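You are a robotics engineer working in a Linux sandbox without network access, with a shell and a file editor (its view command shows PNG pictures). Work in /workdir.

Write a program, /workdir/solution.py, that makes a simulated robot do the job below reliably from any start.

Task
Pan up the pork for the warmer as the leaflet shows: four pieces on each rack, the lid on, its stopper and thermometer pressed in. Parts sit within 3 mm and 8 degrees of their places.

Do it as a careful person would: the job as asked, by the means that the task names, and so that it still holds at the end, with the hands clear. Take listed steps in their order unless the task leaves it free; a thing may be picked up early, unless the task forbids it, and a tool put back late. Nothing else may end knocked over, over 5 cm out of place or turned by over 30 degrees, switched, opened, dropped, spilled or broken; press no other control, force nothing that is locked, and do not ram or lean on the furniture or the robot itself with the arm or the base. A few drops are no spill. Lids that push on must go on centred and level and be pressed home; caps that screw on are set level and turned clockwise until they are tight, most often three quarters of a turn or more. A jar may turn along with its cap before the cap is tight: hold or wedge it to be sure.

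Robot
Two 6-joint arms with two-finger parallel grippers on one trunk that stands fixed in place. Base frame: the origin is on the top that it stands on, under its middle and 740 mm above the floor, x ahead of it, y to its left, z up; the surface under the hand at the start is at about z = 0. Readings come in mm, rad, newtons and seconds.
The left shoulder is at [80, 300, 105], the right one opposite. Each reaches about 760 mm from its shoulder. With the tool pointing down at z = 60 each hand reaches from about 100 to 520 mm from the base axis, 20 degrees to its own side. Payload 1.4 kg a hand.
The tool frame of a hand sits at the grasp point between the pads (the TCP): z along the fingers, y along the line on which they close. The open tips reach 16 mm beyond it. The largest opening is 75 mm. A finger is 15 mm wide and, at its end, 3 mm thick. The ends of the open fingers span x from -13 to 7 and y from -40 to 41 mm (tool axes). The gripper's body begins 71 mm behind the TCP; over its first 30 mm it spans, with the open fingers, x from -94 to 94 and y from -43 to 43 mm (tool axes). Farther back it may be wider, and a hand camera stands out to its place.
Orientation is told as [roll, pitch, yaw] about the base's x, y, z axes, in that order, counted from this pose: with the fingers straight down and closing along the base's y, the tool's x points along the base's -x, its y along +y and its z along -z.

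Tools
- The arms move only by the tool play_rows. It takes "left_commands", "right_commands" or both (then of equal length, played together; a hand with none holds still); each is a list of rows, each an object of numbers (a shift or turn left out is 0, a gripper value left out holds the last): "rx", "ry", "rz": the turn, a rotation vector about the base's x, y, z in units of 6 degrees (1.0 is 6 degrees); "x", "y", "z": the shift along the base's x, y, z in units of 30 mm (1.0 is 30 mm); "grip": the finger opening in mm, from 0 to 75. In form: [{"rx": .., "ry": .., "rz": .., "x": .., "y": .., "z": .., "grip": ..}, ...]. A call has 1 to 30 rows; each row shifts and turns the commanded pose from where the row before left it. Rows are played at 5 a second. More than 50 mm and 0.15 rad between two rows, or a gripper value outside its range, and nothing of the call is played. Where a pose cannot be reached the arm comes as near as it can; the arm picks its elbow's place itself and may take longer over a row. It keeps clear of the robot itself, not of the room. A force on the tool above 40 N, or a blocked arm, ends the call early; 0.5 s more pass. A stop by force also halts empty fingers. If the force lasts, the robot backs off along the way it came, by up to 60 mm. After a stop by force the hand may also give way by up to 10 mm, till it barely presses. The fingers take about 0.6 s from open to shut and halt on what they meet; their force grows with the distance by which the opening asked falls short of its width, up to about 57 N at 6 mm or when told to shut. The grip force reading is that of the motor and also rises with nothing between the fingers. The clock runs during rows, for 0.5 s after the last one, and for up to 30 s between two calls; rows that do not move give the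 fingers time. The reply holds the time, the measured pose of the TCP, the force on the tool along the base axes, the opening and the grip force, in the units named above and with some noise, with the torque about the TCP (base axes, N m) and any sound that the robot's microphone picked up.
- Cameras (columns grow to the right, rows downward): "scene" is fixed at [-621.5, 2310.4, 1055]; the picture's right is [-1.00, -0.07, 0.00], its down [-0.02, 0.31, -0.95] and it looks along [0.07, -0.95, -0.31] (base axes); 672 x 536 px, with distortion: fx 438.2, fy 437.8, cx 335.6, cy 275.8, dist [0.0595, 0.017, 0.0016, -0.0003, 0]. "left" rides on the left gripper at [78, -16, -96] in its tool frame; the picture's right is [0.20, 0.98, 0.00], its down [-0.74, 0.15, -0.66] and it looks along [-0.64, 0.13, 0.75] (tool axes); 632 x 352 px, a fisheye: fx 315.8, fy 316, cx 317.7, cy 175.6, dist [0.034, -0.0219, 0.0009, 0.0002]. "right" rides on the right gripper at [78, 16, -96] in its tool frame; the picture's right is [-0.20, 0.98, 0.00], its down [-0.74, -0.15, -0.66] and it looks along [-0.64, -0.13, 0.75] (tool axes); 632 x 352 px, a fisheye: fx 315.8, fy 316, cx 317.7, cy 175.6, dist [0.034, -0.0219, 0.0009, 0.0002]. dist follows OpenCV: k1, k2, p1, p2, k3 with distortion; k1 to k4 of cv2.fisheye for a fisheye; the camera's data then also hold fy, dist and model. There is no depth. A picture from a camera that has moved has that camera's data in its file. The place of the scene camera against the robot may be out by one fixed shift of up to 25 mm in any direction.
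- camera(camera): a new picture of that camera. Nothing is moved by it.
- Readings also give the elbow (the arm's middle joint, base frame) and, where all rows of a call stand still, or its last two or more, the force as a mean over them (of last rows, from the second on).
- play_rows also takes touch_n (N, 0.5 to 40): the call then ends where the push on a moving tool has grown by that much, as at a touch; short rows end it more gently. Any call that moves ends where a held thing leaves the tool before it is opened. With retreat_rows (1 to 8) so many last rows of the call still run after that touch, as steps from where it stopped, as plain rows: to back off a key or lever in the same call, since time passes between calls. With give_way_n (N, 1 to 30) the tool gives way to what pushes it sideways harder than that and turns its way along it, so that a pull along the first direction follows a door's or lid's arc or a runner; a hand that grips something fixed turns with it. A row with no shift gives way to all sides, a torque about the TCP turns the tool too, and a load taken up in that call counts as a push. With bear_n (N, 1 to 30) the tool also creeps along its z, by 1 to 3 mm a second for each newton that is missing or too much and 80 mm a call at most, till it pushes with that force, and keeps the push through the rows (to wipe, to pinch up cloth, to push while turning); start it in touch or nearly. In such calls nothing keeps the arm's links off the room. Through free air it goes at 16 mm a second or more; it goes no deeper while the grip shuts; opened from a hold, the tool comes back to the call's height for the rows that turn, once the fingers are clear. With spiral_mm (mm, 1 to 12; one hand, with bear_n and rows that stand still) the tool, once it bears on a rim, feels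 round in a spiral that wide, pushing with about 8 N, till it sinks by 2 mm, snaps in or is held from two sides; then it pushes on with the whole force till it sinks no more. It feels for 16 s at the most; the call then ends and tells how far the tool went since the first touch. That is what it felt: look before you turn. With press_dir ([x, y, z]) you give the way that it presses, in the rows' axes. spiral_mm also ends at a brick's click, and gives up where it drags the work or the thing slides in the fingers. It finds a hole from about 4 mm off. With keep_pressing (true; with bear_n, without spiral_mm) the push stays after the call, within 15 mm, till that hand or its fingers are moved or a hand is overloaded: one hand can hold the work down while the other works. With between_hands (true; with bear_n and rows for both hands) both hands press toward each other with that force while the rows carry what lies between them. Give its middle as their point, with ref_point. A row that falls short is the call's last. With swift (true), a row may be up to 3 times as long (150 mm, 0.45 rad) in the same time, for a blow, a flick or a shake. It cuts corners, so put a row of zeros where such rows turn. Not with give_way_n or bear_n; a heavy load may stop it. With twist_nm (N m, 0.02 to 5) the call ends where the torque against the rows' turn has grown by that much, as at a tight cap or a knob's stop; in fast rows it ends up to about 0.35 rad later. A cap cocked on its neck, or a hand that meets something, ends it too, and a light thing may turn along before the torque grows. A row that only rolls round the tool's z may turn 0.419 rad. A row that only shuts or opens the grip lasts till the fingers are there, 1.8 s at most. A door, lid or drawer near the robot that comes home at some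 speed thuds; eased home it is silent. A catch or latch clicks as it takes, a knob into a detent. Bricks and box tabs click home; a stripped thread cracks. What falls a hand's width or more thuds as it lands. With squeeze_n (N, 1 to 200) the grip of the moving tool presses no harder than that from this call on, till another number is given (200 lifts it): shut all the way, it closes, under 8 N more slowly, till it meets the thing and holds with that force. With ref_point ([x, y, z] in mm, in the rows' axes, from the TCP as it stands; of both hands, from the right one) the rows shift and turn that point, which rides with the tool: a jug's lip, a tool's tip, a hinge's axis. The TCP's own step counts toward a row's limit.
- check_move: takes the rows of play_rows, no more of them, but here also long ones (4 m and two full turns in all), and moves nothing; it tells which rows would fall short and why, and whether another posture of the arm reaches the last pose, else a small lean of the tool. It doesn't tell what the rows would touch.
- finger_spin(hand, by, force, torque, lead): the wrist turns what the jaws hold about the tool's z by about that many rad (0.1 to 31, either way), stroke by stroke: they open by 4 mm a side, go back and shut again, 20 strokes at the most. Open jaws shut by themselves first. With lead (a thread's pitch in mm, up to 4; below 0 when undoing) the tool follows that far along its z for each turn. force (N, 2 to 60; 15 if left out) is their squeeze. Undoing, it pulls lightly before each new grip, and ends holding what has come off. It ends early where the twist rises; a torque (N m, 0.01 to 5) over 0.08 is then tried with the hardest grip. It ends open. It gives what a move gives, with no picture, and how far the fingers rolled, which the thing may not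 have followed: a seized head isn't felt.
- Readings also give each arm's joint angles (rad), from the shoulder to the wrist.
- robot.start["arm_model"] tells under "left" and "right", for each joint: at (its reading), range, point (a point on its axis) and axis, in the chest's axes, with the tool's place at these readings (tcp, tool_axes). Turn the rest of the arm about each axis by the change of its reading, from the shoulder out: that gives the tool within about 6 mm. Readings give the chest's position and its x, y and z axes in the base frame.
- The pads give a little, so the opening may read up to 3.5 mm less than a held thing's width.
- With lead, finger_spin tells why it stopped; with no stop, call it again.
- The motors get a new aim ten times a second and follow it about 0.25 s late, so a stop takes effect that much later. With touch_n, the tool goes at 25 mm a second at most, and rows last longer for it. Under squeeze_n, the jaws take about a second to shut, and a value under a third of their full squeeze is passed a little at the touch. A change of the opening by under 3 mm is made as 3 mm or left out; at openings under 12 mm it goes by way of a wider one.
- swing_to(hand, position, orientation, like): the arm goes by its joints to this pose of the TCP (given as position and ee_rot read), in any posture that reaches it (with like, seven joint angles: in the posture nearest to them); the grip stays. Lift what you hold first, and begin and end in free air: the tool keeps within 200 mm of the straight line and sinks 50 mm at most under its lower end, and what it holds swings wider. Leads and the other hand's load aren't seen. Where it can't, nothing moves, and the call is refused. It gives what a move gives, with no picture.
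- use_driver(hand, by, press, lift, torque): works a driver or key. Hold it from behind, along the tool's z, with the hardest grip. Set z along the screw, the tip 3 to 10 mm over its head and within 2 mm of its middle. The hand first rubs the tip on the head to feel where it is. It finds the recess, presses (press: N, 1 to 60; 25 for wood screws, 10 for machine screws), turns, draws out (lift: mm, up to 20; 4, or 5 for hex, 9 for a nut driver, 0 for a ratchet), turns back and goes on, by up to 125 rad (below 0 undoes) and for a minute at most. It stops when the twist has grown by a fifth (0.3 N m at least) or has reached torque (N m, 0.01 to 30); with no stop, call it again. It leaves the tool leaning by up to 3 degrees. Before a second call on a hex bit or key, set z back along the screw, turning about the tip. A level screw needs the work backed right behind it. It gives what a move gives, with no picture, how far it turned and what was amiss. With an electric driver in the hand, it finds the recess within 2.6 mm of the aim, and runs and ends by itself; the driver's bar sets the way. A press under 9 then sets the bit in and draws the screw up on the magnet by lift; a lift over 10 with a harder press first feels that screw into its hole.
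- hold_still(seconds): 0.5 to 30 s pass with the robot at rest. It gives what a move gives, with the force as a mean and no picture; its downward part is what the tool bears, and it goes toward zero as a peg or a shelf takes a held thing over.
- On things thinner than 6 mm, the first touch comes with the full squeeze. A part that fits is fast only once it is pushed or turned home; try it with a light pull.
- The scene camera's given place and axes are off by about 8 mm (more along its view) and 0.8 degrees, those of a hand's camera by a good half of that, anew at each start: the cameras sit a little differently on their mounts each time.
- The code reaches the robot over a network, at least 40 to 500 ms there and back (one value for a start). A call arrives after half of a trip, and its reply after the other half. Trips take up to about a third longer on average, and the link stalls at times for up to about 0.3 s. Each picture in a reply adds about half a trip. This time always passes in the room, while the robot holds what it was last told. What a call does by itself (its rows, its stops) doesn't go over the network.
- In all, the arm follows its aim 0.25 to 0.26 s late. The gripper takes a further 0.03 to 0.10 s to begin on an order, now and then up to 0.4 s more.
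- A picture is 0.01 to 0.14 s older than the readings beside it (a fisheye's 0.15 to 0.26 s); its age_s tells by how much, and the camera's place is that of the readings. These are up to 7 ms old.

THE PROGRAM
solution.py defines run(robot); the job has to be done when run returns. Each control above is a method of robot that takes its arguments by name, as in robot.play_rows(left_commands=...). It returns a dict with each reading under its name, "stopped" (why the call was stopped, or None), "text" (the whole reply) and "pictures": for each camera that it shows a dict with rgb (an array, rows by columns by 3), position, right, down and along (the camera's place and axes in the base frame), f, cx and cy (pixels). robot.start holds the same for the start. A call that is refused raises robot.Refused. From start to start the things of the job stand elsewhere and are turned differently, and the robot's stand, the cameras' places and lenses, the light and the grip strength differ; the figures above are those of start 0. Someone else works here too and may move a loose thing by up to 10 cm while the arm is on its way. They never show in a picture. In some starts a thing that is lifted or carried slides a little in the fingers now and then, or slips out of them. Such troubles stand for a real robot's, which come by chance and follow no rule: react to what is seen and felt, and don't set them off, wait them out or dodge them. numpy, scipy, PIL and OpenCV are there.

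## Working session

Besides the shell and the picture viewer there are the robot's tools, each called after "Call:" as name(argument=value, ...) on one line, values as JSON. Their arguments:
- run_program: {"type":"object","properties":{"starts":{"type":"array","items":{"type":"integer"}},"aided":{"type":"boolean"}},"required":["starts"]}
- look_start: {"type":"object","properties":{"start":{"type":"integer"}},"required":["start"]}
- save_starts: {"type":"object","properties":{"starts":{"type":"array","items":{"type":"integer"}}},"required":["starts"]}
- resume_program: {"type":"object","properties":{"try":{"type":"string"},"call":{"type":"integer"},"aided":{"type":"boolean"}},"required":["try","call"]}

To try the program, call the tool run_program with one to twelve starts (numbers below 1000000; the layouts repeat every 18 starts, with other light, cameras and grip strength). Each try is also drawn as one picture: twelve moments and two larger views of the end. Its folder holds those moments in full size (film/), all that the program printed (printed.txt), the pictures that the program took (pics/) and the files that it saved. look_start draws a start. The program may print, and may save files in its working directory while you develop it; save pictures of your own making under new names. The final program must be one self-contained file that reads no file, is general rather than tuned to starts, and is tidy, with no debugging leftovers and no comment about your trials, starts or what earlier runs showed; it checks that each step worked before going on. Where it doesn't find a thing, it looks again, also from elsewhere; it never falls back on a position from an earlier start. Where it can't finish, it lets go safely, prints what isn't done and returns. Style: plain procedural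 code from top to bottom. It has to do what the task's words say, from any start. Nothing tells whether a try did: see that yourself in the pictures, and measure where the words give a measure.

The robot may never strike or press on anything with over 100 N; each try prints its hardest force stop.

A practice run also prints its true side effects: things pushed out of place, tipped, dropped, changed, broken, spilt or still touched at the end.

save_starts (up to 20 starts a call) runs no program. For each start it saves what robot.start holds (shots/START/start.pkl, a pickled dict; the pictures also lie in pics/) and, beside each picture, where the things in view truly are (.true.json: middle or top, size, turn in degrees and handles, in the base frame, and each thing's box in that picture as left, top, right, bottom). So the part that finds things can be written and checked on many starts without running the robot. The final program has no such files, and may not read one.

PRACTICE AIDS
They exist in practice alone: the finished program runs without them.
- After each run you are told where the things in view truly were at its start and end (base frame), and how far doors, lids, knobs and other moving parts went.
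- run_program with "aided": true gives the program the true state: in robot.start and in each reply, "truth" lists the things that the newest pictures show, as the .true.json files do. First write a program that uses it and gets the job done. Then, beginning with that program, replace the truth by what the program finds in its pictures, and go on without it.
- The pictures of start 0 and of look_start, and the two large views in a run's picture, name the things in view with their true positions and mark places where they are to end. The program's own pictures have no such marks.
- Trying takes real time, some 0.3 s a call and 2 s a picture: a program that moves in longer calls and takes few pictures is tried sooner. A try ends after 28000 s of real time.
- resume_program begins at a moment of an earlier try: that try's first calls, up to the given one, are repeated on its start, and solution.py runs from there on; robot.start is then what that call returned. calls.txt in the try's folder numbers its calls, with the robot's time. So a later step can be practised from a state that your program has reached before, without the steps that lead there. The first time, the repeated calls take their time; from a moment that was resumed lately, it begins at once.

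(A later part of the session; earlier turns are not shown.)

```bash
cd /workdir; cat src/g_space.py src/h_move.py src/i_look.py
```

```text
# ------------------------------------------------------------------ free space

WALL_X = 768.0
FIXTURES = [(shift(), np.array([slab(55, 55, 55, 0, 110), slab(32, 32, 32, 0, 900)]))]
FIXTURES += [(mount(hand), np.array([slab(100, 36, 0, -105, -98), slab(40, 40, 40, -105, 35), slab(85, 85, 85, -30, 45)])) for hand in SIDE]
UPPER_ARM_BALLS = [(1, 0, 0, z, 36) for z in (60, 110, 160, 210)]
ARM_BALLS = ([(2, 0, 0, 0, 42)] + [(2, -60, 0, z, 34) for z in (45, 95, 145, 195, 245)]
             + [(3, 0, 0, 37, 36), (4, 0, 0, 0, 36), (5, 0, 0, 42, 32)])
LEVERS = np.array([400, 400, 350, 230, 190, 130])
MARGIN_ON_THE_WAY = 18.0


def hand_balls(arm, opening):
    """Balls that fill the gripper and its camera, as rows of link, x, y, z and radius."""
    balls = [(x, y, -86, 16) for x in (-9, -32, -55, -78) for y in (-27, 0, 27)] + [(25, 0, -105, 18), (55, 0, -112, 18)]
    balls += [(*carry(arm.camera, np.array([[x, y, -12]]))[0], 13) for x in (-9, 9) for y in (-9, 9)]
    for z in (14.5, 10, 5, 0, -6, -13, -21, -30, -40, -51, -63):
        back, radius = (np.interp(-z, (-16, 10.4, 53.3), values) for values in ((-5.5, -27, -64), (1.3, 3.8, 12.7)))
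        count = round((6.7 - back) / max(2 * radius, 5) + 0.5)
        balls += [(x, side * (opening / 2 + radius), z, radius) for side in (1, -1)
                  for x in np.linspace(back + radius, 6.7 - radius, count)]
    return np.insert(balls, 0, 6, axis=1)


def hull(kind):
    """Points on the edges of a thing's slabs."""
    spacing = np.clip(kind.slabs[:, 3:5].max() / 6, 8, 18)
    return np.vstack([strip(loop(half_x + corner, half_y + corner, corner, z + side * half_z, x, y), spacing)[:, :3]
                      for x, y, z, half_x, half_y, half_z, corner, _ in kind.slabs for side in (-1, 1)])


def placed_balls(frames, balls):
    balls = np.array(balls, float)
    frames = frames[..., balls[:, 0].astype(int), :3, :]
    return np.einsum("...ij,...j->...i", frames[..., :3], balls[:, 1:4]) + frames[..., 3], balls[:, 4]


def obstacles(world, skip=None):
    return FIXTURES + solids(thing for thing in world.things if thing is not skip) + world.unexplored


def other_arm(world, arm):
    return world.arms["left" if arm.hand == "right" else "right"]


def as_solid(arm):
    balls = UPPER_ARM_BALLS + ARM_BALLS + [(6, x, 0, z, 48) for x, z in ((-55, -75), (0, -75), (65, -100), (-10, -20))]
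    centres, radii = placed_balls(true_links(arm, arm.joints), balls)
    return shift(), np.array([slab(r, r, r, z - r, z + r, x, y) for (x, y, z), r in zip(centres, radii)])


def clearance(arm, joints, around, opening, load=None):
    """The gap that the arm, and the points of a load in its tool frame, leave at each of these postures."""
    balls = [ARM_BALLS, hand_balls(arm, opening)]
    if load is not None:
        balls.append(np.c_[np.full(len(load), 6), load, np.zeros(len(load))])
    gaps = []
    for batch in np.array_split(joints, len(joints) // 100 + 1):
        frames = true_links(arm, batch)
        centres, radii = placed_balls(frames, np.vstack(balls))
        gap = np.minimum(distance_to(around, centres, 62), np.minimum(centres[..., 2], WALL_X - centres[..., 0]))
        own, own_radii = placed_balls(frames, UPPER_ARM_BALLS)
        hand = slice(len(ARM_BALLS), None)
        gap[:, hand] = np.minimum(gap[:, hand], (length(centres[:, hand, None] - own[:, None]) - own_radii).min(-1))
        gaps.append((gap - radii).min(-1))
    return np.concatenate(gaps)


def load_of(arm):
    return carry(arm.held.grip, hull(arm.held.kind)) if arm.held else None


def route(world, arm, goal, opening):
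    """Postures from the present one to goal whose straight connections are free and keep a load level."""
    around = obstacles(world, arm.held) + [as_solid(other_arm(world, arm))]
    ends, load, opening = np.array([arm.joints, goal]), load_of(arm), max(opening, arm.opening)
    end_gaps = clearance(arm, ends, around, opening, load) - 1.5

    def tilts(joints):
        return np.arccos(np.clip((links(arm.hand, joints)[:, 6] @ arm.held.grip)[:, 2, 2], -1, 1))

    def free(joints):
        needed = np.minimum((end_gaps + 0.08 * length((joints[:, None] - ends) * LEVERS)).min(1), MARGIN_ON_THE_WAY)
        level = tilts(joints) < tilts(ends).max() + leeway * arm.held.kind.sway if arm.held else True
        return level & (clearance(arm, joints, around, opening, load) > needed)

    def connected(first, second):
        return free(np.linspace(first, second, int(length((second - first) * LEVERS) / 12) + 2)).all()

    for leeway in (1, 1, 2, 3):
        if connected(*ends):
            return ends
        shares = np.clip(world.random.uniform(-0.3, 1.3, (400, 1)), 0, 1)
        strays = world.random.normal((0, -0.2, -0.1, 0, 0, 0), 0.35, (400, 6)) * world.random.uniform(0.2, 1.3, (400, 1))
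        vias = ends[0] + shares * (ends[1] - ends[0]) + strays
        vias = vias[joint_room(vias) > 0.08]
        nodes = np.vstack([ends, vias[free(vias)][:90]])
        costs, checked = length((nodes[:, None] - nodes) * LEVERS) + 80, set()
        while len(checked) < 300:
            totals, previous = dijkstra(costs, indices=1, return_predecessors=True)
            if np.isinf(totals[0]):
                break
            path = [0]
            while path[-1] != 1:
                path.append(previous[path[-1]])
            for edge in set(zip(path, path[1:])) - checked:
                checked.add(edge)
                if not connected(*nodes[list(edge)]):
                    costs[edge] = costs[edge[::-1]] = np.inf
                    break
            else:
                return nodes[path]
    raise Setback("no free way for the " + arm.hand + " arm")


# ------------------------------------------------------------------ moves

ROW_KEYS, ROW_UNIT = ("x", "y", "z", "rx", "ry", "rz"), np.array([30, 30, 30, 6 * DEG, 6 * DEG, 6 * DEG])
PARKED = np.array([-1.3, -0.3, 1.5, 1.4, 1.57, 0.0])


def play(world, arm, steps, opening=None, **options):
    """Play shifts and turns of the tool; a stop that was not asked for is a setback."""
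    grip = {} if opening is None else {"grip": float(opening)}
    rows = [dict(zip(ROW_KEYS, (step / ROW_UNIT).tolist()), **grip) for step in steps]
    for first in range(0, len(rows), 30):
        reply = note(world, world.robot.play_rows(**{arm.hand + "_commands": rows[first:first + 30]}, **options))
        if reply["stopped"] and "bear_n" not in options:
            raise Setback(f"the {arm.hand} arm was stopped: {reply['stopped']}")
        if "out of reach" in reply["text"]:
            raise Setback(f"the {arm.hand} arm fell short of its goal")
    return reply


def eased(rows):
    """Shares of a way at the ends of at least this many rows, of which the first and the last are short."""
    sizes = np.r_[0, 0.5, np.ones(max(int(np.ceil(rows)) - 1, 0)), 0.5]
    return np.cumsum(sizes) / sizes.sum()


def travel(world, arm, goal, opening=None):
    """Go to a posture by a free way."""
    postures = route(world, arm, goal, opening or 0)
    pace, steps = (32, 0.1) if arm.held else (46, 0.14), []
    for start, end in zip(postures, postures[1:]):
        shares = np.linspace(0, 1, 40)[:, None]
        tools = links(arm.hand, start + shares * (end - start))[:, 6]
        bits = np.array([difference(after, before) for before, after in zip(tools, tools[1:])])
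        rows = np.r_[0, np.cumsum((length(bits.reshape(-1, 2, 3)) / pace).max(1))]
        tools = links(arm.hand, start + np.interp(eased(rows[-1]) * rows[-1], rows, shares[:, 0])[:, None] * (end - start))[:, 6]
        steps += [difference(after, before) for before, after in zip(tools, tools[1:])]
    play(world, arm, steps + [np.zeros(6)], opening)


def step_to(arm, tool):
    """The shift and turn to command so that the tool truly gets to this pose."""
    joints = joints_for(arm, tool) - arm.slack
    if joint_room(joints) < 0:
        raise Setback(f"out of the {arm.hand} arm's reach")
    return difference(links(arm.hand, joints)[6], links(arm.hand, arm.joints)[6])


def slide(world, arm, tool, pace=15.0, **options):
    """Move the tool straight to a pose, by pace mm a row."""
    step = step_to(arm, tool)
    shares = np.diff(eased(max(length(step[:3]) / pace, length(step[3:]) / 0.06)))
    play(world, arm, np.r_[shares, 0][:, None] * step, **options)


def settle(world, arm, tool, within=0.7):
    """Take out what friction and sag have left of a move."""
    for _ in range(4):
        step = step_to(arm, tool)
        if length(step[:3]) < within and length(step[3:]) < within / 80:
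            break
        slide(world, arm, tool)


def grip(world, arm, opening, squeeze=200):
    play(world, arm, [np.zeros(6)], opening, squeeze_n=squeeze)


def make_room(world, arm):
    """Get the other arm out of this one's way."""
    other = other_arm(world, arm)
    if length((other.joints - PARKED) * LEVERS) > 40:
        travel(world, other, PARKED)


# ------------------------------------------------------------------ looking

SURVEY = [((-1.4, -0.2, 1.4, 1.4, 1.2, 1.9), 75), ((-1.3, 0.5, 0.7, 1.4, 0.8, 1.9), 75),
          ((-0.5, -0.4, 1.8, 1.4, 0.7, 1.9), 75), ((-0.7, 0.0, 1.4, 1.3, 0.6, 1.9), 0),
          ((0.3, 0.4, 0.8, 1.4, 1.1, 1.9), 0), ((0.3, 0.1, 1.3, 1.2, 0.7, 1.9), 0),
          ((0.3, -0.3, 1.75, 1.4, 1.57, 0.0), 75), ((1.2, -0.6, 2.0, 1.4, 2.6, -1.9), 0),
          ((0.2, -0.2, 1.7, 1.4, 2.5, -1.9), 0), ((-0.6, -0.1, 1.5, 1.4, 2.2, -1.5), 75)]
WANDER = np.array([0.25, 0.25, 0.05, 0.02 * DEG, 0.02 * DEG, 0.1 * DEG])
PLAY_IN_THE_FINGERS = np.array([1.2, 0.4, 1.2, 1 * DEG, 2.5 * DEG, 1.5 * DEG])


def missing(world):
    return [thing for thing in world.things if thing.pose is None]


def note_table(world):
    """The table reaches at least as far to the sides as the things on it."""
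    sides = np.concatenate([carry(thing.pose, hull(thing.kind))[:, 1] for thing in world.things if thing.pose is not None])
    world.table = np.array([(0, sides.min()), (WALL_X - 20, sides.max())])


def tour(world, stray=0.0):
    """Pictures of the whole table from both hands."""
    views = []
    for arm in (world.arms["right"], world.arms["left"]):
        make_room(world, arm)
        for posture, opening in SURVEY:
            travel(world, arm, posture + stray * world.random.uniform(-1, 1, 6), opening)
            views.append(take_view(world, arm))
            if opening:
                find_camera_mount(arm, views[-1])
    return views


def find_missing(world, views):
    """Search pictures for the things that have no pose; the large ones first, for the others may stand on them."""
    for small in (False, True):
        things = [thing for thing in missing(world) if (thing.kind.name in SMALL) == small]
        if things:
            identify(world, views, things, sight_table(world, views, things))


def survey(world):
    """Find all things and the errors of the arms."""
    for kind in WANTED:
        add_thing(world, kind)
    world.unexplored = [(shift(), np.array([slab(350, 900, 0, 0, 100, 480)]))]
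    views = tour(world)
    landmarks = [thing for thing in world.things if thing.kind in (PAN, GRATE, LOW_RACK, TALL_RACK)]
    candidates = sight_table(world, views, landmarks)
    calibrate(world, landmarks, candidates)
    identify(world, views, landmarks, candidates)
    find_missing(world, views)
    if missing(world):
        find_missing(world, tour(world, 0.1))
    world.unexplored = []
    note_table(world)


def riders(world, thing):
    """The things that have been put on or into this one."""
    direct = [other for other in world.things if other.place and other.place.parent is thing]
    return direct + [rider for other in direct for rider in riders(world, other)]


def follow(world, view, thing):
    """Search a picture for a thing that is no longer where it was; what it carries goes along."""
    memory, before = remember(world), thing.pose
    floor = before[2, 3] if thing.place else 0.0
    for sighting in sightings(world, view, [thing], before[:3, 3], 140, floor):
        if adopt(world, thing, sighting):
            if thing.kind.period == np.pi and thing.pose[:3, 0] @ before[:3, 0] < 0:
                thing.pose = thing.pose @ turn(2, np.pi)
            for rider in riders(world, thing):
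                forget(world, rider, thing.pose @ inverse(before) @ rider.pose, NEAR / 2)
            return True
        recall(world, memory)
    return False


def refit_grip(world, view, thing):
    """See how the held thing sits in the fingers; if it is not as it was taken, it has slid."""
    tool = view.camera @ inverse(view.arm.camera)
    expected = tool @ thing.first_grip
    lever = np.kron(np.eye(2), tool[:3, :3])
    lever[:3, 3:] = np.cross(tool[:3, :3].T, expected[:3, 3] - carry(tool, 8 * UP[None])).T
    noise = fit_noise(thing.kind, expected[:3, 3] - view.camera[:3, 3])
    for slid, looseness in enumerate((1, np.array([6, 1, 6, 2, 4, 2]))):
        spread = lever @ np.diag((looseness * PLAY_IN_THE_FINGERS) ** 2) @ lever.T
        found = fit(view, thing.kind, expected, spread + noise, blinds(world, thing))
        if found.score > thing.kind.needed and found.surprise < 16:
            if slid or is_exact(thing.kind):
                thing.pose = nudge(expected, spread @ np.linalg.solve(spread + noise, found.step))
                thing.grip = inverse(tool) @ thing.pose
            if slid:
                thing.first_grip = thing.grip
            return True
    return False


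def look(world, arm, wanted=None):
    """Take a picture and bring all that it shows up to date; what has clearly gone, or is wanted, is searched for."""
    view, fits = take_view(world, arm), {}
    for thing in sorted(world.things, key=lambda thing: (thing.kind.roughness, thing.kind is PAN)):
        thing.seen = False
        if thing is arm.held:
            thing.seen = refit_grip(world, view, thing)
        elif thing.pose is not None and not thing.covered and length(thing.pose[:3, 3] - view.camera[:3, 3]) < 480:
            loosen(world, thing, WANDER)
            fits[thing] = found = (observe if is_exact(thing.kind) else examine)(world, view, thing)
            thing.seen = found.good and (is_exact(thing.kind) or found.surprise < 10)
    for thing, found in fits.items():
        gone = found.share > 0.6 and found.score < 0.4 * thing.kind.needed and not thing.place
        if not thing.seen and (thing is wanted or gone):
            thing.seen = follow(world, view, thing) or (found.score > 0.7 * thing.kind.needed and found.surprise < 16)
    return view


def viewpoint(world, points, distance, stray, used):
    """An empty hand and a posture from which it sees some points from above, and from a side not used yet."""
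    centre, offers = points.mean(0), []
    screens = solids(thing for thing in world.things if thing.kind.opaque)
    for arm in [arm for arm in world.arms.values() if not arm.held]:
        away = unit(world.random.normal(UP, (stray, stray, 0), (8000, 3)))
        cameras = np.tile(np.eye(4), (len(away), 1, 1))
        cameras[:, :3, :3] = Rotation.random(len(away), world.random).as_matrix()
        cameras[:, :3, 3] = centre + away * distance * world.random.uniform(0.9, 1.25, (len(away), 1))
        joints = joints_for(arm, cameras @ inverse(arm.camera))
        good = np.flatnonzero((joint_room(joints) > 0.08) & (np.sum(cameras[:, :3, 2] * away, 1) < -0.6))
        hidden = 1 - in_picture(Record(camera=cameras[good], free=free_pixels(arm)), points).mean(1)
        sight_lines = centre + away[good, None] * np.linspace(60, distance, 12)[:, None]
        costs = 4000 * hidden + length((joints[good] - arm.joints) * LEVERS) + 1000 * (1 - away[good, 2])
        costs += sum(800 * np.exp(-(length(away[good] - side) / 0.4) ** 2) for side in used)
        costs += 2000 * (distance_to(screens, sight_lines, 5).min(1) < 5)
        free = clearance(arm, joints[good], obstacles(world), arm.opening) > MARGIN_ON_THE_WAY
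        offers += [(cost, arm, joints[index], away[index]) for cost, index in zip(costs[free], good[free])]
    if not offers:
        raise Setback("no place to look from")
    _, arm, posture, side = min(offers, key=lambda offer: offer[0])
    used.append(side)
    return arm, posture


def look_at(world, thing, margin, distance, stray, used):
    """Go and look at a thing and at a margin round it; stray is how far from straight above that may be."""
    half_x, half_y = (thing.kind.slabs[:, 3:5] + thing.kind.slabs[:, 6:7]).max(0) + margin
    points = carry(thing.pose, strip(loop(half_x, half_y, margin, middle(thing.kind, shift())[2]), half_x / 3)[:, :3])
    arm, posture = viewpoint(world, points, distance, stray, used)
    make_room(world, arm)
    travel(world, arm, posture)
    return look(world, arm, thing)


def seek(world, thing):
    """Look for a thing from several sides of where it was, and at last on the whole table."""
    used = []
    for margin, distance in ((30, 240), (80, 320), (80, 320), (80, 320)) if thing.pose is not None else ():
        look_at(world, thing, margin, distance, 0.4, used)
        if thing.seen:
            return
    thing.pose = thing.place = None
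    find_missing(world, tour(world, 0.1))


def inspect(world, thing):
    """Measure a thing from straight above."""
    view = look_at(world, thing, 10, 190 if thing.kind.name in SMALL else 260, 0.02, [])
    if not thing.seen:
        seek(world, thing)
    elif thing.kind is PORK:
        measure_pork(world, view, thing)
    elif thing.kind is LID:
        scores = []
        for _ in range(2):
            scores.append(examine(world, view, thing).score)
            thing.pose = thing.pose @ turn(2, np.pi)
        thing.pose = thing.pose @ turn(2, np.pi * np.argmax(scores))
```

```bash
cd /workdir; cat src/j_plan.py src/k_handle.py src/l_job.py
```

```text
# ------------------------------------------------------------------ grasps and plans

BACKED_OFF = shift(15, 0, -65)
FIRST_LIFT = 45.0


def grasp_family(points, tip_depth, opening, pitches, tilts=(0, 1, 1), yaw=0.0):
    """Grasps round each (x, z, cost) point of a thing, which the finger tips pass by tip_depth.

    The hand pitches about the line on which it closes and tilts across it; both are given in
    degrees as the largest angle, the step, and the angle that counts as one unit of cost.
    """
    poses, costs = [], []
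    for (x, z, cost), pitch, tilt in product(points, *(np.arange(-most, most + 1, step) for most, step, _ in (pitches, tilts))):
        beyond = np.clip((tip_depth - 6 * abs(np.sin(pitch * DEG))) / np.cos(pitch * DEG), 3.5, 14)
        poses.append(shift(x, 0, z) @ turn(2, yaw) @ turn(0, tilt * DEG) @ turn(1, pitch * DEG) @ FINGERS_DOWN @ shift(z=beyond - 16))
        costs.append(cost + (pitch / pitches[2]) ** 2 + abs(tilt) / tilts[2])
    return Record(poses=np.array(poses), costs=np.array(costs), opening=opening)


def set_handling(kind, *families, width, squeeze=200, sway=12 * DEG, engages=8, press=0):
    """How a kind is held, the usual grasps first; sway is the tilt that it bears on the way."""
    vars(kind).update(families=families, width=width, squeeze=squeeze, sway=sway, engages=engages, press=press)


set_handling(PORK, grasp_family([(0, 20, 0)], 10.5, 56, (50, 10, 40), (10, 10, 8)),
             grasp_family([(0, 20, 4), (0, 26, 4.5), (0, 30, 6), (-15, 26, 6), (15, 26, 6)], 10.5, 50, (45, 15, 40), (30, 10, 12)),
             width=42, squeeze=60, sway=np.pi)
set_handling(LOW_RACK, grasp_family([(0, LOW_DECK + 22, 0)], 12, 36, (48, 8, 40), yaw=np.pi / 2), width=4)
set_handling(TALL_RACK, grasp_family([(0, TALL_DECK + 22, 0)], 12, 36, (48, 8, 40), yaw=np.pi / 2), width=4)
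set_handling(LID, grasp_family([(0, 107.3, 0)], 14, 44, (49, 7, 50), (49, 7, 60)), width=10, engages=14)
set_handling(STOPPER, grasp_family([(0, 22, 0)], 7, 40, (56, 4, 30)), width=16, squeeze=30, sway=np.pi, engages=13, press=15)
set_handling(THERMOMETER, grasp_family([(0, 32, 0)], 5, 58, (56, 4, 40)), width=42, squeeze=30, sway=np.pi, engages=28, press=15)


def pose_of(place):
    return place.parent.pose @ place.offset if place.parent else place.offset


def symmetries(kind):
    return turn(2, np.arange(0, 2 * np.pi, kind.period or np.pi / 18))


def stroke_costs(arm, tools, strokes, around, opening, wanted):
    """What tight joints and tight gaps make straight strokes of the tool cost; infinite where they can't be made."""
    costs = np.full(wanted.shape, np.inf)
    samples = np.repeat(tools[wanted][:, None], 4, axis=1)
    samples[..., :3, 3] += np.linspace(0, 1, 4)[:, None] * np.broadcast_to(strokes, wanted.shape + (3,))[wanted][:, None]
    joints = joints_for(arm, samples)
    room, gap = joint_room(joints).min(1), np.zeros(len(joints))
    gap[room > 0.05] = clearance(arm, joints[room > 0.05].reshape(-1, 6), around, opening).reshape(-1, 4).min(1)
    costs[wanted] = np.where(gap > 0.5, 4 * np.maximum(0.25 - room, 0) + 0.15 * np.maximum(7 - gap, 0), np.inf)
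    return costs


def access(world, arm, thing, pose, family, rise=None):
    """Per grasp, the best way to have a hand at a thing with this pose and to get both away from there.

    With a rise the thing must go straight up by so much; without, it may also come toward the arm.
    """
    kind, around = thing.kind, obstacles(world, thing)
    turns, grasps = symmetries(kind), family.poses
    tools = pose @ turns[:, None] @ grasps
    balls = hand_balls(arm, family.opening)
    fits = (distance_to([(shift(), kind.slabs)], carry(grasps, balls[:, 1:4]), 20) > balls[:, 4]).all(1)
    costs = stroke_costs(arm, tools, tools[..., :3, :3] @ BACKED_OFF[:3, 3], around, family.opening, np.tile(fits, (len(turns), 1)))
    lifts, lift_costs = np.zeros(costs.shape + (3,)), np.full(costs.shape, np.inf)
    inward, points = unit((mount(arm.hand) - pose)[:3, 3] * [1, 1, 0]), carry(pose, hull(kind))
    for slant in (0,) if rise else (0, 0.4, 0.9):
        lift = (rise or FIRST_LIFT) * (UP + slant * inward)
        if slant == 0 or distance_to(around, points + np.linspace(0.3, 1, 4)[:, None, None] * lift, 4).min() > 3:
            wanted = np.isfinite(costs) & np.isinf(lift_costs)
            lifts[wanted] = lift
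            lift_costs[wanted] = stroke_costs(arm, tools, lift, around, kind.width, wanted)[wanted] + slant
    best = (costs + lift_costs).argmin(0), np.arange(len(grasps))
    return Record(family=family, costs=(costs + lift_costs)[best], turns=turns[best[0]], lifts=lifts[best],
                  joints=np.nan_to_num(solve_joints(arm.hand, tools[best])))


def transfer(arm, thing, place, taking, giving):
    family = taking.family
    costs = family.costs + taking.costs + giving.costs + np.sum((giving.joints - taking.joints)[:, 3:] ** 2, 1) / 12
    best = costs.argmin()
    return Record(arm=arm, thing=thing, pose=thing.pose, place=place, cost=costs[best], lift=taking.lifts[best], opening=family.opening,
                  grasp=taking.turns[best] @ family.poses[best])


def cheapest(plans):
    return min(plans, key=lambda plan: plan.cost)


def free_spots(world, thing):
    """Places on the grate or the table where a thing would lie free, those between the arms first."""
    grate = next(other for other in world.things if other.kind is GRATE)
    around, points = obstacles(world, thing), hull(thing.kind)
    draws = world.random.uniform((90, -300, 0), (560, 620, np.pi), (3000, 3))
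    for x, y, yaw in draws[np.argsort(np.hypot(draws[:, 0] - 280, draws[:, 1]) * world.random.uniform(1, 3, len(draws)))]:
        pose = shift(x, y) @ turn(2, yaw)
        footprint = carry(pose, points)
        on_grate = thing.kind is PORK and np.all(np.abs(carry(inverse(grate.pose), footprint)[:, :2]) < (146, 128))
        on_table = np.all((footprint[:, :2] > world.table[0]) & (footprint[:, :2] < world.table[1]))
        others = [solid for solid in around if not (on_grate and solid[1] is GRATE.slabs)]
        pose[2, 3] = GRATE_TOP if on_grate else 0
        if on_table and distance_to(others, carry(pose, points), 16).min() > 15:
            yield Record(kind=thing.kind, parent=None, offset=pose, rise=None)


def relays(world, thing, places, family):
    """Plans that bring a thing to a free spot from which an arm can take it on to one of the places."""
    arms, usual, plans = list(world.arms.values()), thing.kind.families[0], []
    taking = {arm: access(world, arm, thing, thing.pose, family) for arm in arms}
    takers = [arm for arm in arms if np.isfinite(taking[arm].costs).any()]
    giving = {(arm, place): access(world, arm, thing, pose_of(place), usual, place.rise) for arm in arms for place in places}
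    for spot in islice(free_spots(world, thing), 100 if takers else 0):
        there = {arm: access(world, arm, thing, spot.offset, usual) for arm in arms}
        onward = cheapest(transfer(arm, thing, place, there[arm], giving[arm, place]) for arm in arms for place in places)
        if np.isfinite(onward.cost):
            plan = cheapest(transfer(arm, thing, spot, taking[arm], there[arm] if family is usual
                                     else access(world, arm, thing, spot.offset, family)) for arm in takers)
            plan.cost = 2.5 + plan.cost / 3 + onward.cost + (0.5 if spot.offset[2, 3] == 0 else 0)
            plans += [plan] * int(np.isfinite(plan.cost))
        if len(plans) == 10:
            break
    return plans


def choose_transfer(world, things, places):
    """The best way to get one of these things to one of these places, or to a spot on the way there."""
    kind, arms = things[0].kind, list(world.arms.values())
    for family in kind.families:
        taking = {(arm, thing): access(world, arm, thing, thing.pose, family) for arm in arms for thing in things}
        giving = {(arm, place): access(world, arm, things[0], pose_of(place), family, place.rise) for arm in arms for place in places}
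        best = cheapest(transfer(arm, thing, place, taking[arm, thing], giving[arm, place])
                        for arm in arms for thing in things for place in places)
        if best.cost > 3.5:
            easiest = min(things, key=lambda thing: min((family.costs + taking[arm, thing].costs).min() for arm in arms))
            best = cheapest([best] + relays(world, easiest, places, family))
        if np.isfinite(best.cost):
            return best
    raise Setback(f"no arm can bring the {kind.name} to its place")


# ------------------------------------------------------------------ taking and setting down

SET_DOWN = np.array([2.5, 2.5, 2.0, 1.5 * DEG, 1.5 * DEG, 3 * DEG])


def take(world, plan):
    """Grasp and lift a thing; false if it was not where the plan had it."""
    arm, thing, planned = plan.arm, plan.thing, plan.pose
    make_room(world, arm)
    travel(world, arm, joints_for(arm, planned @ plan.grasp @ BACKED_OFF), plan.opening)
    loosen(world, thing, WANDER * 4)
    look(world, arm, thing)
    if not thing.seen:
        seek(world, thing)
        return False
    change = difference(thing.pose @ plan.grasp, planned @ plan.grasp)
    if length(change[:3]) > 9 or length(change[3:]) > 10 * DEG:
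        return False
    planned = thing.pose
    slide(world, arm, planned @ plan.grasp @ shift(0, 0, -30))
    slide(world, arm, planned @ plan.grasp, 8, touch_n=20)
    look(world, arm, thing)
    if not thing.seen or length(thing.pose[:3, 3] - planned[:3, 3]) > 6:
        slide(world, arm, tool_pose(arm) @ BACKED_OFF)
        return False
    settle(world, arm, thing.pose @ plan.grasp, 1.0)
    grip(world, arm, 0, thing.kind.squeeze)
    if not -5 < arm.opening - thing.kind.width < 6:
        raise Setback(f"the fingers closed to {arm.opening:.0f} mm on the {thing.kind.name}")
    miss = difference(inverse(tool_pose(arm)) @ thing.pose @ plan.grasp, np.eye(4))
    thing.grip = thing.first_grip = nudge(np.eye(4), miss * [1, 0, 1, 0, 1, 0]) @ inverse(plan.grasp)
    arm.held, thing.place = thing, None
    slide(world, arm, shift(*plan.lift) @ tool_pose(arm), 12)
    return True


def set_down(world, arm, place, opening):
    """Bring the held thing to a place, let go of it and look at the result."""
    thing = arm.held
    way = access(world, arm, thing, pose_of(place), Record(poses=inverse(thing.grip)[None], opening=opening), place.rise)
    if np.isinf(way.costs[0]):
        raise Setback(f"the {thing.kind.name} can't be set down as it is held")

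    def tool_at(share):
        return shift(*share * way.lifts[0]) @ pose_of(place) @ way.turns[0] @ inverse(thing.grip)

    height = way.lifts[0][2]
    travel(world, arm, joints_for(arm, tool_at(1)))
    look(world, arm, place.parent)
    settle(world, arm, tool_at(1), 2.5)
    slide(world, arm, tool_at(thing.kind.engages / height), 10, touch_n=20)
    look(world, arm)
    settle(world, arm, tool_at(thing.kind.engages / height))
    if thing.kind.press:
        play(world, arm, np.zeros((10, 6)), bear_n=thing.kind.press, spiral_mm=3, press_dir=[0, 0, -1])
    else:
        slide(world, arm, tool_at(1 / height), 5)
        settle(world, arm, tool_at(1 / height))
    arm.held = None
    grip(world, arm, opening)
    forget(world, thing, shift(*thing.pose[:2, 3], pose_of(place)[2, 3]) @ turn(2, heading(thing.pose)), SET_DOWN)
    thing.place = place if place.parent else None
    slide(world, arm, tool_pose(arm) @ shift(0, 0, -25), 10)
    slide(world, arm, tool_pose(arm) @ shift(0, 0, 25) @ BACKED_OFF)
    look(world, arm, thing)


def misfit(thing):
    """How far a thing is from its place: sideways, in height and in angle."""
    steps = [difference(thing.pose, pose_of(thing.place) @ symmetry) for symmetry in symmetries(thing.kind)]
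    step = min(steps, key=lambda step: length(step[3:]))
    return np.array([length(step[:2]), abs(step[2]), length(step[3:5] if thing.kind.period == 0 else step[3:])])


def recover(world):
    """Let go and get the hands clear after a setback."""
    raise SystemExit


# ------------------------------------------------------------------ the job

LID_SEAT = 58.0
SLOTS = (-104.7, -40.0, 40.0, 104.7)


def steps_of_the_leaflet(world):
    """The places to fill, step by step."""
    pan, low_rack, tall_rack, lid = (next(thing for thing in world.things if thing.kind is kind)
                                     for kind in (PAN, LOW_RACK, TALL_RACK, LID))

    def place(kind, parent, offset, rise):
        return Record(kind=kind, parent=parent, offset=offset, rise=rise)

    def slots(rack, deck, rise):
        return [place(PORK, rack, shift(x, 0, deck + 1.2) @ turn(2, np.pi / 2), rise) for x in SLOTS]

    return [[place(LOW_RACK, pan, shift(z=PAN_FLOOR), 78)], slots(low_rack, LOW_DECK, 65),
            [place(TALL_RACK, pan, shift(z=PAN_FLOOR), 78)], slots(tall_rack, TALL_DECK, 52),
            [place(LID, pan, shift(z=LID_SEAT), 60)],
            [place(STOPPER, lid, shift(-GROMMET_X, 0, GROMMET_Z - 10), 32)],
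            [place(THERMOMETER, lid, shift(GROMMET_X, 0, GROMMET_Z - 25), 42)]]


def fill(world, places):
    """Put a thing at each place and correct those that are off."""
    kind = places[0].kind
    for _ in range(4 + 4 * len(places)):
        placed = [thing for thing in world.things if thing.place in places]
        wrong = [thing for thing in placed if np.any(misfit(thing) > (2.2, 3, 5 * DEG)) and thing.tries < 2]
        empty = [place for place in places if place not in [thing.place for thing in placed]]
        loose = [thing for thing in world.things if thing.kind is kind and thing.place is None and thing.pose is not None]
        if not wrong and not empty:
            return True
        try:
            plan = choose_transfer(world, wrong[:1], [wrong[0].place]) if wrong else choose_transfer(world, loose, empty)
            if kind is PORK and not wrong:
                inspect(world, plan.thing)
            if take(world, plan):
                plan.thing.tries += bool(wrong)
                set_down(world, plan.arm, plan.place, plan.opening)
                if not kind.press:
                    inspect(world, plan.thing)
        except Setback as setback:
            print("setback:", setback)
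            recover(world)
    return False


def assemble(world):
    for places in steps_of_the_leaflet(world):
        if not fill(world, places):
            print("not done:", places[0].kind.name)
            return
        for thing in world.things:
            if thing.place and thing.kind is not LID and places[0].kind in (TALL_RACK, LID) and thing.place not in places:
                thing.covered = True


def run(robot):
    world = new_world(robot)
    survey(world)
    assemble(world)
    for arm in world.arms.values():
        make_room(world, arm)
```

```bash
cd /workdir; cat dev/shim.py dev/mk.sh dev/snap.py dev/z.py dev/v.py dev/r.py dev/lib.py dev/u5.py
```

```text
# ---- development shim
import pickle as _pk, time as _tm, io as _io, os as _os, traceback as _tb
_RESUME = None
_MODE = None
_KINDS = {k.name: k for k in WANTED}
_NAME = {'pan': 'small roaster pan', 'low rack': 'low pan rack', 'tall rack': 'tall pan rack', 'lid': 'domed pan lid', 'grate': 'cooling grate', 'pork': 'pork piece', 'stopper': 'vent stopper', 'thermometer': 'pan thermometer', 'leaflet': 'leaflet'}
class _P(_pk.Pickler):
    def persistent_id(s, o):
        if o is Record: return 'Record'
        if isinstance(o, _Proxy): return 'robot'
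        if isinstance(o, Record) and hasattr(o, 'slabs'): return o.name
def _dumps(w):
    b = _io.BytesIO(); _P(b).dump(w); return b.getvalue()
def _loads(b, robot=None):
    u = _pk.Unpickler(_io.BytesIO(b)); u.persistent_load = lambda k: Record if k == 'Record' else robot if k == 'robot' else _KINDS[k]; return u.load()
_D = Record(world=None, robot=None, out=None, clock=0)
def _say(*a):
    if _D.out: print(f'[{_D.robot.n} {_D.clock:.0f}s]', *a, file=_D.out, flush=True)
class _Proxy:
    def __init__(s, robot):
        s._r = robot; s.start = robot.start; s.Refused = robot.Refused; s.n = 0; s.truth = []; s.all = []
        s.f = open('log.pkl', 'wb'); s._put('start', {}, robot.start)
    def _put(s, name, args, r):
        d = {k: v for k, v in r.items() if k != 'pictures'}
        d['pictures'] = {h: {k: v for k, v in p.items() if k != 'rgb'} for h, p in r.get('pictures', {}).items()}
        if name == 'camera' and _D.world is not None and hasattr(_D.world, 'table'): d['world'] = _dumps(_D.world)
        if name == 'camera': s.truth = r.get('truth', []); s.all = s.truth + s.all
        _D.clock = r.get('clock', _D.clock); s.last = d
        _pk.dump((s.n, name, args, d), s.f); s.f.flush()
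    def __getattr__(s, name):
        def call(**k):
            s.n += 1
            try: r = getattr(s._r, name)(**k)
            except s.Refused as e:
                _say('REFUSED', name, e); raise
            s._put(name, k, r)
            if r.get('stopped') or 'out of reach' in r.get('text', '') or 'bear_n' in k or 'sound' in r.get('text', ''): _say('  TEXT', r.get('stopped'), '|', [l for l in r['text'].split('\n') if not l.startswith(('left_', 'right_', 'chest', 'clock', 'left joints', 'right joints', 'stopped'))], [r[h + '_wrist_force'] for h in SIDE if h + '_commands' in k])
            return r
        return call
def _true(w, t, pool=None):
    c = middle(t.kind, w.gauge @ t.pose)
    us = [u for u in (pool or _D.robot.truth) if u['name'] == _NAME.get(t.kind.name)]
    return min(us, key=lambda u: length(c - u['centre'])) if us else None
def _err(w, t, pool=None):
    u = _true(w, t, pool)
    if u is None: return 'no truth'
    p = w.gauge @ t.pose; e = middle(t.kind, p) - u['centre']; dy = ((heading(p) / DEG - u['yaw'] + 90) % 180 - 90) * (t.kind.period > 0)
    return f"err {(turn(2, -heading(p))[:3, :3] @ e).round(1)} yaw {dy:.1f} tilt {np.arccos(min(p[2, 2], 1)) / DEG:.0f}/{u['tilt']}"
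def _true_misfit(w, t):
    u, v = _true(w, t), _true(w, t.place.parent, _D.robot.all)
    if u is None or v is None: return ''
    y = heading(w.gauge @ t.place.parent.pose); y += ((v['yaw'] * DEG - y + np.pi / 2) % np.pi - np.pi / 2) * (abs((v['yaw'] * DEG - y + np.pi / 2) % np.pi - np.pi / 2) > .7 * DEG)
    rel = turn(2, -y)[:3, :3] @ (np.array(u['centre']) - v['centre'])
    return f"TRUE off {(rel[:2] - t.place.offset[:2, 3]).round(1)} z {u['foot_top_z']} yaw {(u['yaw'] - (y + heading(t.place.offset)) / DEG + 90) % 180 - 90:.0f} tilt {u['tilt']}"
def _wrap(name):
    def deco(f):
        g = globals()[name]; globals()[name] = lambda *a, **k: f(g, *a, **k)
    return deco
@_wrap('new_world')
def _(g, robot):
    _D.world = g(robot); _D.world.gauge = np.eye(4)
    if _RESUME:
        f = open(_RESUME[0] + '/log.pkl', 'rb')
        while True:
            n, name, a, d = _pk.load(f)
            if n > _RESUME[1]: break
            if 'world' in d: b = d['world']
            if n == _RESUME[1]: break
        _D.world = _loads(b, robot)
        if 'left_position' in robot.start: note(_D.world, robot.start)
    return _D.world
@_wrap('steps_of_the_leaflet')
def _(g, w):
    new = g(w)
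    if hasattr(w, 'steps'):
        for a, b in zip(sum(w.steps, []), sum(new, [])): vars(a).update(vars(b))
    else: w.steps = new
    return w.steps
@_wrap('survey')
def _(g, w):
    if _RESUME: return
    g(w); A, B = [], []
    for t in w.things:
        if t.pose is not None and t.kind in (PAN, GRATE, LOW_RACK, TALL_RACK, LID) and _true(w, t, _D.robot.all): A.append(t.pose[:2, 3]); B.append(_true(w, t, _D.robot.all)['centre'][:2])
    if len(A) > 2:
        A = np.array(A); B = np.array(B); a = A - A.mean(0); b = B - B.mean(0)
        w.gauge = shift(*B.mean(0)) @ turn(2, np.arctan2((a[:, 0] * b[:, 1] - a[:, 1] * b[:, 0]).sum(), (a * b).sum())) @ shift(*-A.mean(0))
    _say('SURVEY cpu %.0f' % _tm.process_time(), [t.kind.name for t in missing(w)])
    for t in w.things:
        if t.pose is not None: _say('   ', t.kind.name, t.pose[:3, 3].round(), round(heading(t.pose) / DEG), _err(w, t, _D.robot.all))
@_wrap('choose_transfer')
def _(g, w, things, places):
    p = g(w, things, places); T = p.thing.pose @ p.grasp
    _say('PLAN', p.arm.hand, p.thing.kind.name, w.things.index(p.thing), p.thing.pose[:3, 3].round(), '->', pose_of(p.place)[:3, 3].round(), '' if p.place.parent else 'RELAY', 'cost %.1f lean %.0f tilt %.0f' % (p.cost, np.arccos(-T[2, 2]) / DEG, np.arcsin(T[2, 1]) / DEG), 'cpu %.0f' % _tm.process_time())
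    return p
_fits = []
@_wrap('examine')
def _(g, w, v, t, *a):
    f = g(w, v, t, *a); _fits.append((t, f)); return f
@_wrap('refit_grip')
def _(g, w, v, t):
    before = t.grip; r = g(w, v, t); d = difference(t.grip, before); _say('  held', r, d[:3].round(1), (d[3:] / DEG).round(1), _err(w, t)); return r
@_wrap('follow')
def _(g, w, v, t):
    b = t.pose; r = g(w, v, t); _say('  FOLLOW', t.kind.name, w.things.index(t), r, (t.pose - b)[:3, 3].round(1), _err(w, t)); return r
@_wrap('look')
def _(g, w, arm, wanted=None):
    _fits.clear(); v = g(w, arm, wanted)
    _say('  look', ' '.join(f"{t.kind.name[:3]}{'' if f.good else '!'}:{f.share:.1f}/{f.score:.2f}/{f.surprise:.0f}" for t, f in _fits if f.share > .15), '|', wanted and f'{wanted.kind.name} {wanted.seen} {_err(w, wanted)}')
    return v
@_wrap('settle')
def _(g, w, arm, tool, *a):
    e0 = difference(tool_pose(arm), tool); n = _D.robot.n; g(w, arm, tool, *a); e = difference(tool_pose(arm), tool)
    _say('  settle', _D.robot.n - n, e0[:3].round(1), e[:3].round(1), '%.1f deg' % (length(e[3:]) / DEG), _D.robot.last.get(arm.hand + '_wrist_force'))
@_wrap('grip')
def _(g, w, arm, *a):
    g(w, arm, *a); _say('  grip', a, arm.opening, _D.robot.last[arm.hand + '_grip_force'])
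@_wrap('set_down')
def _(g, w, arm, *a):
    t = arm.held; g(w, arm, *a)
    if t.place: _say('PLACED', t.kind.name, (misfit(t) / [1, 1, DEG]).round(1), _true_misfit(w, t))
@_wrap('inspect')
def _(g, w, t):
    b = _err(w, t, _D.robot.all[:0]); g(w, t)
    if t.pose is not None: _say('INSPECT', t.kind.name, w.things.index(t), b, '=>', _err(w, t), *(((misfit(t) / [1, 1, DEG]).round(1), _true_misfit(w, t)) if t.place else ()))
@_wrap('measure_pork')
def _(g, w, v, t):
    r = g(w, v, t); _say('  MEASURE', r, (inverse(t.pose) @ v.camera)[:3, 3].round()); return r
@_wrap('assemble')
def _(g, w):
    if _MODE == 'lid':
        for places in steps_of_the_leaflet(w)[4:]:
            if not fill(w, places): return
    else: g(w)
@_wrap('recover')
def _(g, *a):
    _say('RECOVER', _tb.format_exc()[-700:]); return g(*a)
_run = run
def run(robot):
    np.set_printoptions(precision=2, suppress=True, linewidth=200)
    t = _tm.time(); _D.robot = _Proxy(robot); _D.out = open('dev.txt', 'w')
    try: _run(_D.robot)
    except SystemExit: pass
    except BaseException: _say(_tb.format_exc()); raise
    _say('END real %.0f s, cpu %.0f s' % (_tm.time() - t, _tm.process_time()))
#!/bin/bash
# [MODE=x] mk.sh [run call] : development build;  mk.sh final : clean build
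cd /workdir
cat src/[a-y]_*.py > solution.py
[ "$1" = final ] && exit
cat dev/shim.py >> solution.py
[ -n "$1" ] && sed -i "s|^_RESUME = None|_RESUME = ('/workdir/runs/$1', $2)|" solution.py
[ -n "$MODE" ] && sed -i "s|^_MODE = None|_MODE = '$MODE'|" solution.py
python3 -c "import solution"
from lib import *
import io
_KINDS={k.name:k for k in WANTED}
NAME={'pan':'small roaster pan','low rack':'low pan rack','tall rack':'tall pan rack','lid':'domed pan lid','grate':'cooling grate','pork':'pork piece','stopper':'vent stopper','thermometer':'pan thermometer','leaflet':'leaflet'}
def loads(b,robot=None):
    u=pickle.Unpickler(io.BytesIO(b));u.persistent_load=lambda k:Record if k=='Record' else robot if k=='robot' else _KINDS[k];return u.load()
_R={}
def snaps(run):
    if run not in _R:
        L=[e for e in entries('/workdir/runs/'+run) if e[1]=='camera' and e[2]['camera']!='scene'];files=sorted(f for f in glob.glob('/workdir/runs/'+run+'/pics/*t.png') if '/000_' not in f)
        files=files[len(files)-len(L):]
        _R[run]={n:(a['camera'],d,f) for (n,_,a,d),f in zip(L,files) if 'world' in d}
    return _R[run]
def snap(run,n):
    """world as it was before the picture of call n, its arm, the picture and the truth"""
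    h,d,f=snaps(run)[n];rgb=cv2.imread(f)[...,::-1].copy()
    w=loads(d['world'],Record(camera=lambda camera:{'pictures':{camera:{'rgb':rgb}}}));return w,w.arms[h],rgb,d.get('truth',[])
def one(w,kind): return [t for t in w.things if t.kind is kind][0]
def true_of(w,t,T):
    us=[u for u in T if u['name']==NAME.get(t.kind.name)];c=middle(t.kind,w.gauge@t.pose)
    return min(us,key=lambda u:length(c-u['centre'])) if us else None
def label(im,s): cv2.putText(im,str(s),(5,im.shape[0]-8),0,.7,(0,255,255),2);return im
if __name__=='__main__':
    import sys
    kinds=[_KINDS[k.replace('_',' ')] for k in sys.argv[1].split(',')];ims=[]
    for a in sys.argv[2:]:
        if 'start' in a: run=a;continue
        w,arm,rgb,T=snap(run,int(a));v=look(w,arm);aim(w,v);sets=[]
        for t in w.things:
            if t.kind in kinds and t.pose is not None:
                f=fit(v,t.kind,t.pose,np.diag([.3,.3,.3,.002,.002,.002])**2,blinds(w,t))
                if hasattr(f,'edges'): sets.append((f.edges,f.found))
        ims.append(label(show(rgb,sets,v.camera,1.5),a))
    grid(ims,2)
# zoomed crops round a point of a thing: z.py kind x,y,z size_mm run call ...
import sys; sys.path.insert(0,'dev')
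from snap import *
from snap import _KINDS
k=_KINDS[sys.argv[1].replace('_',' ')];pt=np.array([eval(sys.argv[2])],float);size=float(sys.argv[3]);ims=[]
for a in sys.argv[4:]:
    if 'start' in a: run=a;continue
    w,arm,rgb,T=snap(run,int(a));v=take_view(w,arm);P=carry(inverse(v.camera)@one(w,k).pose,pt);c=project(P)[0];n=int(size*316/length(P[0]))
    im=cv2.resize(cv2.getRectSubPix(rgb[...,::-1].copy(),(n,n),tuple(map(float,c))),(470,470),interpolation=cv2.INTER_CUBIC)
    ims.append(label((255*(im[::-1,::-1]/255)**.65).astype(np.uint8).copy(),run[-2:]+':'+a))
grid(ims,4)
import sys; sys.path.insert(0,'dev')
from snap import *
ims=[];sc=1
for a in sys.argv[1:]:
    if 'start' in a: run=a;continue
    if a[0]=='x': sc=float(a[1:]);continue
    im=cv2.imread(snaps(run)[int(a)][2]);im=cv2.resize((255*(im/255)**.65).astype(np.uint8),None,fx=sc,fy=sc,interpolation=cv2.INTER_CUBIC);ims.append(label(im,run[-2:]+':'+a))
grid(ims,int(1900//ims[0].shape[1]))
import sys; sys.path.insert(0,'dev')
from logs import *
L=entries('runs/'+sys.argv[1]); a,b=int(sys.argv[2]),int(sys.argv[3])
for n,name,args,d in L:
    if a<=n<=b:
        h='left' if 'left_commands' in args or args.get('camera')=='left' else 'right'
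        rows=args.get(h+'_commands',[])
        tot=np.sum([[r.get(k,0) for k in 'xyz'] for r in rows],0)*30 if rows else ''
        print(n,name,h,len(rows),tot,{k:v for k,v in args.items() if 'commands' not in k},d.get(h+'_position',''),d.get(h+'_wrist_force',''),d.get(h+'_grip_width',''),d.get(h+'_grip_force',''), d.get(h+'_joint angles','') if len(sys.argv)>4 else '')
        t=[l for l in d.get('text','').split('\n') if not l.startswith(('left_','right_','chest','clock','left joints','right joints')) and l.strip()]
        if t and name!='camera': print('    ',t)
import glob as _g
for _f in sorted(_g.glob('/workdir/src/[a-y]_*.py')): exec(compile(open(_f).read(),_f,'exec'))
from logs import *
def show(rgb,sets,camera,sc=2,gamma=.6):
    im=cv2.resize((255*(rgb[...,::-1]/255)**gamma).astype(np.uint8),None,fx=sc,fy=sc,interpolation=cv2.INTER_CUBIC)
    for P,good in sets:
        for u,g in zip(project(carry(inverse(camera),P[:,:3])),np.broadcast_to(good,len(P))):
            cv2.circle(im,tuple(np.round(((u+.5)*sc-.5)*8).astype(int).tolist()),8,(0,255,0) if g>.4 else (255,0,255),-1,cv2.LINE_AA,3)
    return im
def grey(rgb): return cv2.GaussianBlur(np.log(rgb.astype(np.float32).mean(2)+12),(0,0),.7)
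def bundle(items,build,G,sig,iters=(2.,1.5,1.,.8,.7),prior=None,verbose=True):
    """items: records with view,pose,spread,key; refine shape parameters G with a free pose per item"""
    keys=[k for k in G if sig.get(k,sig.get('*'))];G=dict(G);G0=dict(G);S=np.array([sig.get(k,sig.get('*')) for k in keys])
    for it in items: it.pose0=it.pose.copy()
    for width in iters:
        H=np.diag(1/S**2.);g=-np.array([G[k]-G0[k] for k in keys])/S**2.;back=[];sc=[];cache={}
        for it in items:
            if it.key not in cache:
                E0=build(G,it.key);D=[]
                for k in keys:
                    E=build({**G,k:G[k]+1e-3},it.key);D.append((E[:,:3]-E0[:,:3])/1e-3 if len(E)==len(E0) else E0[:,:3]*0)
                cache[it.key]=E0,np.array(D)
            E0,D=cache[it.key];E=edges_of(Record(edges=E0,bodies=[]),it.pose,it.view.camera);seen=in_sight(it.view,E,getattr(it,'screens',()))
            if seen.sum()<12: continue
            st,J=profiles(it.view,E[seen],it.pose[:3,3],np.ceil(3*width));off,wt=peaks(st)
            b=wt*np.exp(-.5*(off/width)**2);tot=b.sum(1);tr=tot/(tot+.15);y=(b*off).sum(1)/(tot+1e-9);it.edges=E[seen];it.found=b.max(1);it.seen=seen;sc.append(it.found.mean())
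            K=np.einsum('kni,ni->nk',D[:,seen]@it.pose[:3,:3].T,J[:,:3]);F=np.linalg.inv(it.spread)
            A=np.linalg.inv(F+J.T@(J*tr[:,None]));B=J.T@(K*tr[:,None]);a=J.T@(tr*y)-F@difference(it.pose,it.pose0)
            H+=K.T@(K*tr[:,None])-B.T@A@B;g+=K.T@(tr*y)-B.T@A@a;back.append((it,A,B,a))
        d=np.linalg.solve(H,g)*1.3
        for k,v in zip(keys,d): G[k]+=v
        for it,A,B,a in back: it.pose=nudge(it.pose,A@(a*1.3-B@d))
        if verbose: print(width,np.mean(sc).round(3),end='; ')
    print({k:round(float(G[k]),2) for k in G});return G
from snap import *
def build(G,key): return np.vstack([strip(loop(G['ix'],G['iy'],G['ir'],G['iz']),7,bright=1)[:118],strip(loop(G['ox'],G['oy'],G['or'],G['oz']),7)[:124]])
allit=[]
for run in ('007_start4','007_start9','007_start15'):
    items=[]
    for n,(h,d,f) in snaps(run).items():
        w,arm,rgb,T=snap(run,n)
        if arm.held and arm.held.kind is not PORK or one(w,TALL_RACK).place: continue
        t=one(w,PAN);v=take_view(w,arm)
        if length(t.pose[:3,3]-v.camera[:3,3])<330 and in_sight(v,edges_of(PAN,t.pose,v.camera),*blinds(w,t)).mean()>.45:
            items.append(Record(view=v,pose=t.pose.copy(),spread=np.diag([1.5,1.5,1.,.005,.005,.005])**2,key=0,screens=blinds(w,t)[0],n=n,rgb=rgb))
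    print(run,len(items));allit+=items
    G=dict(ix=148.8,iy=82.9,ir=31,iz=60,ox=157.6,oy=91.8,oz=59.2);G['or']=39.6
    bundle(items,build,G,{'*':3},iters=(3,2.5,2,2,1.5,1.5,1,1,.8,.7))
    if run=='007_start4': grid([label(show(it.rgb,[(it.edges,it.found)],it.view.camera,1.5),it.n) for it in items if it.n in (82,95,123,152)],2)
```

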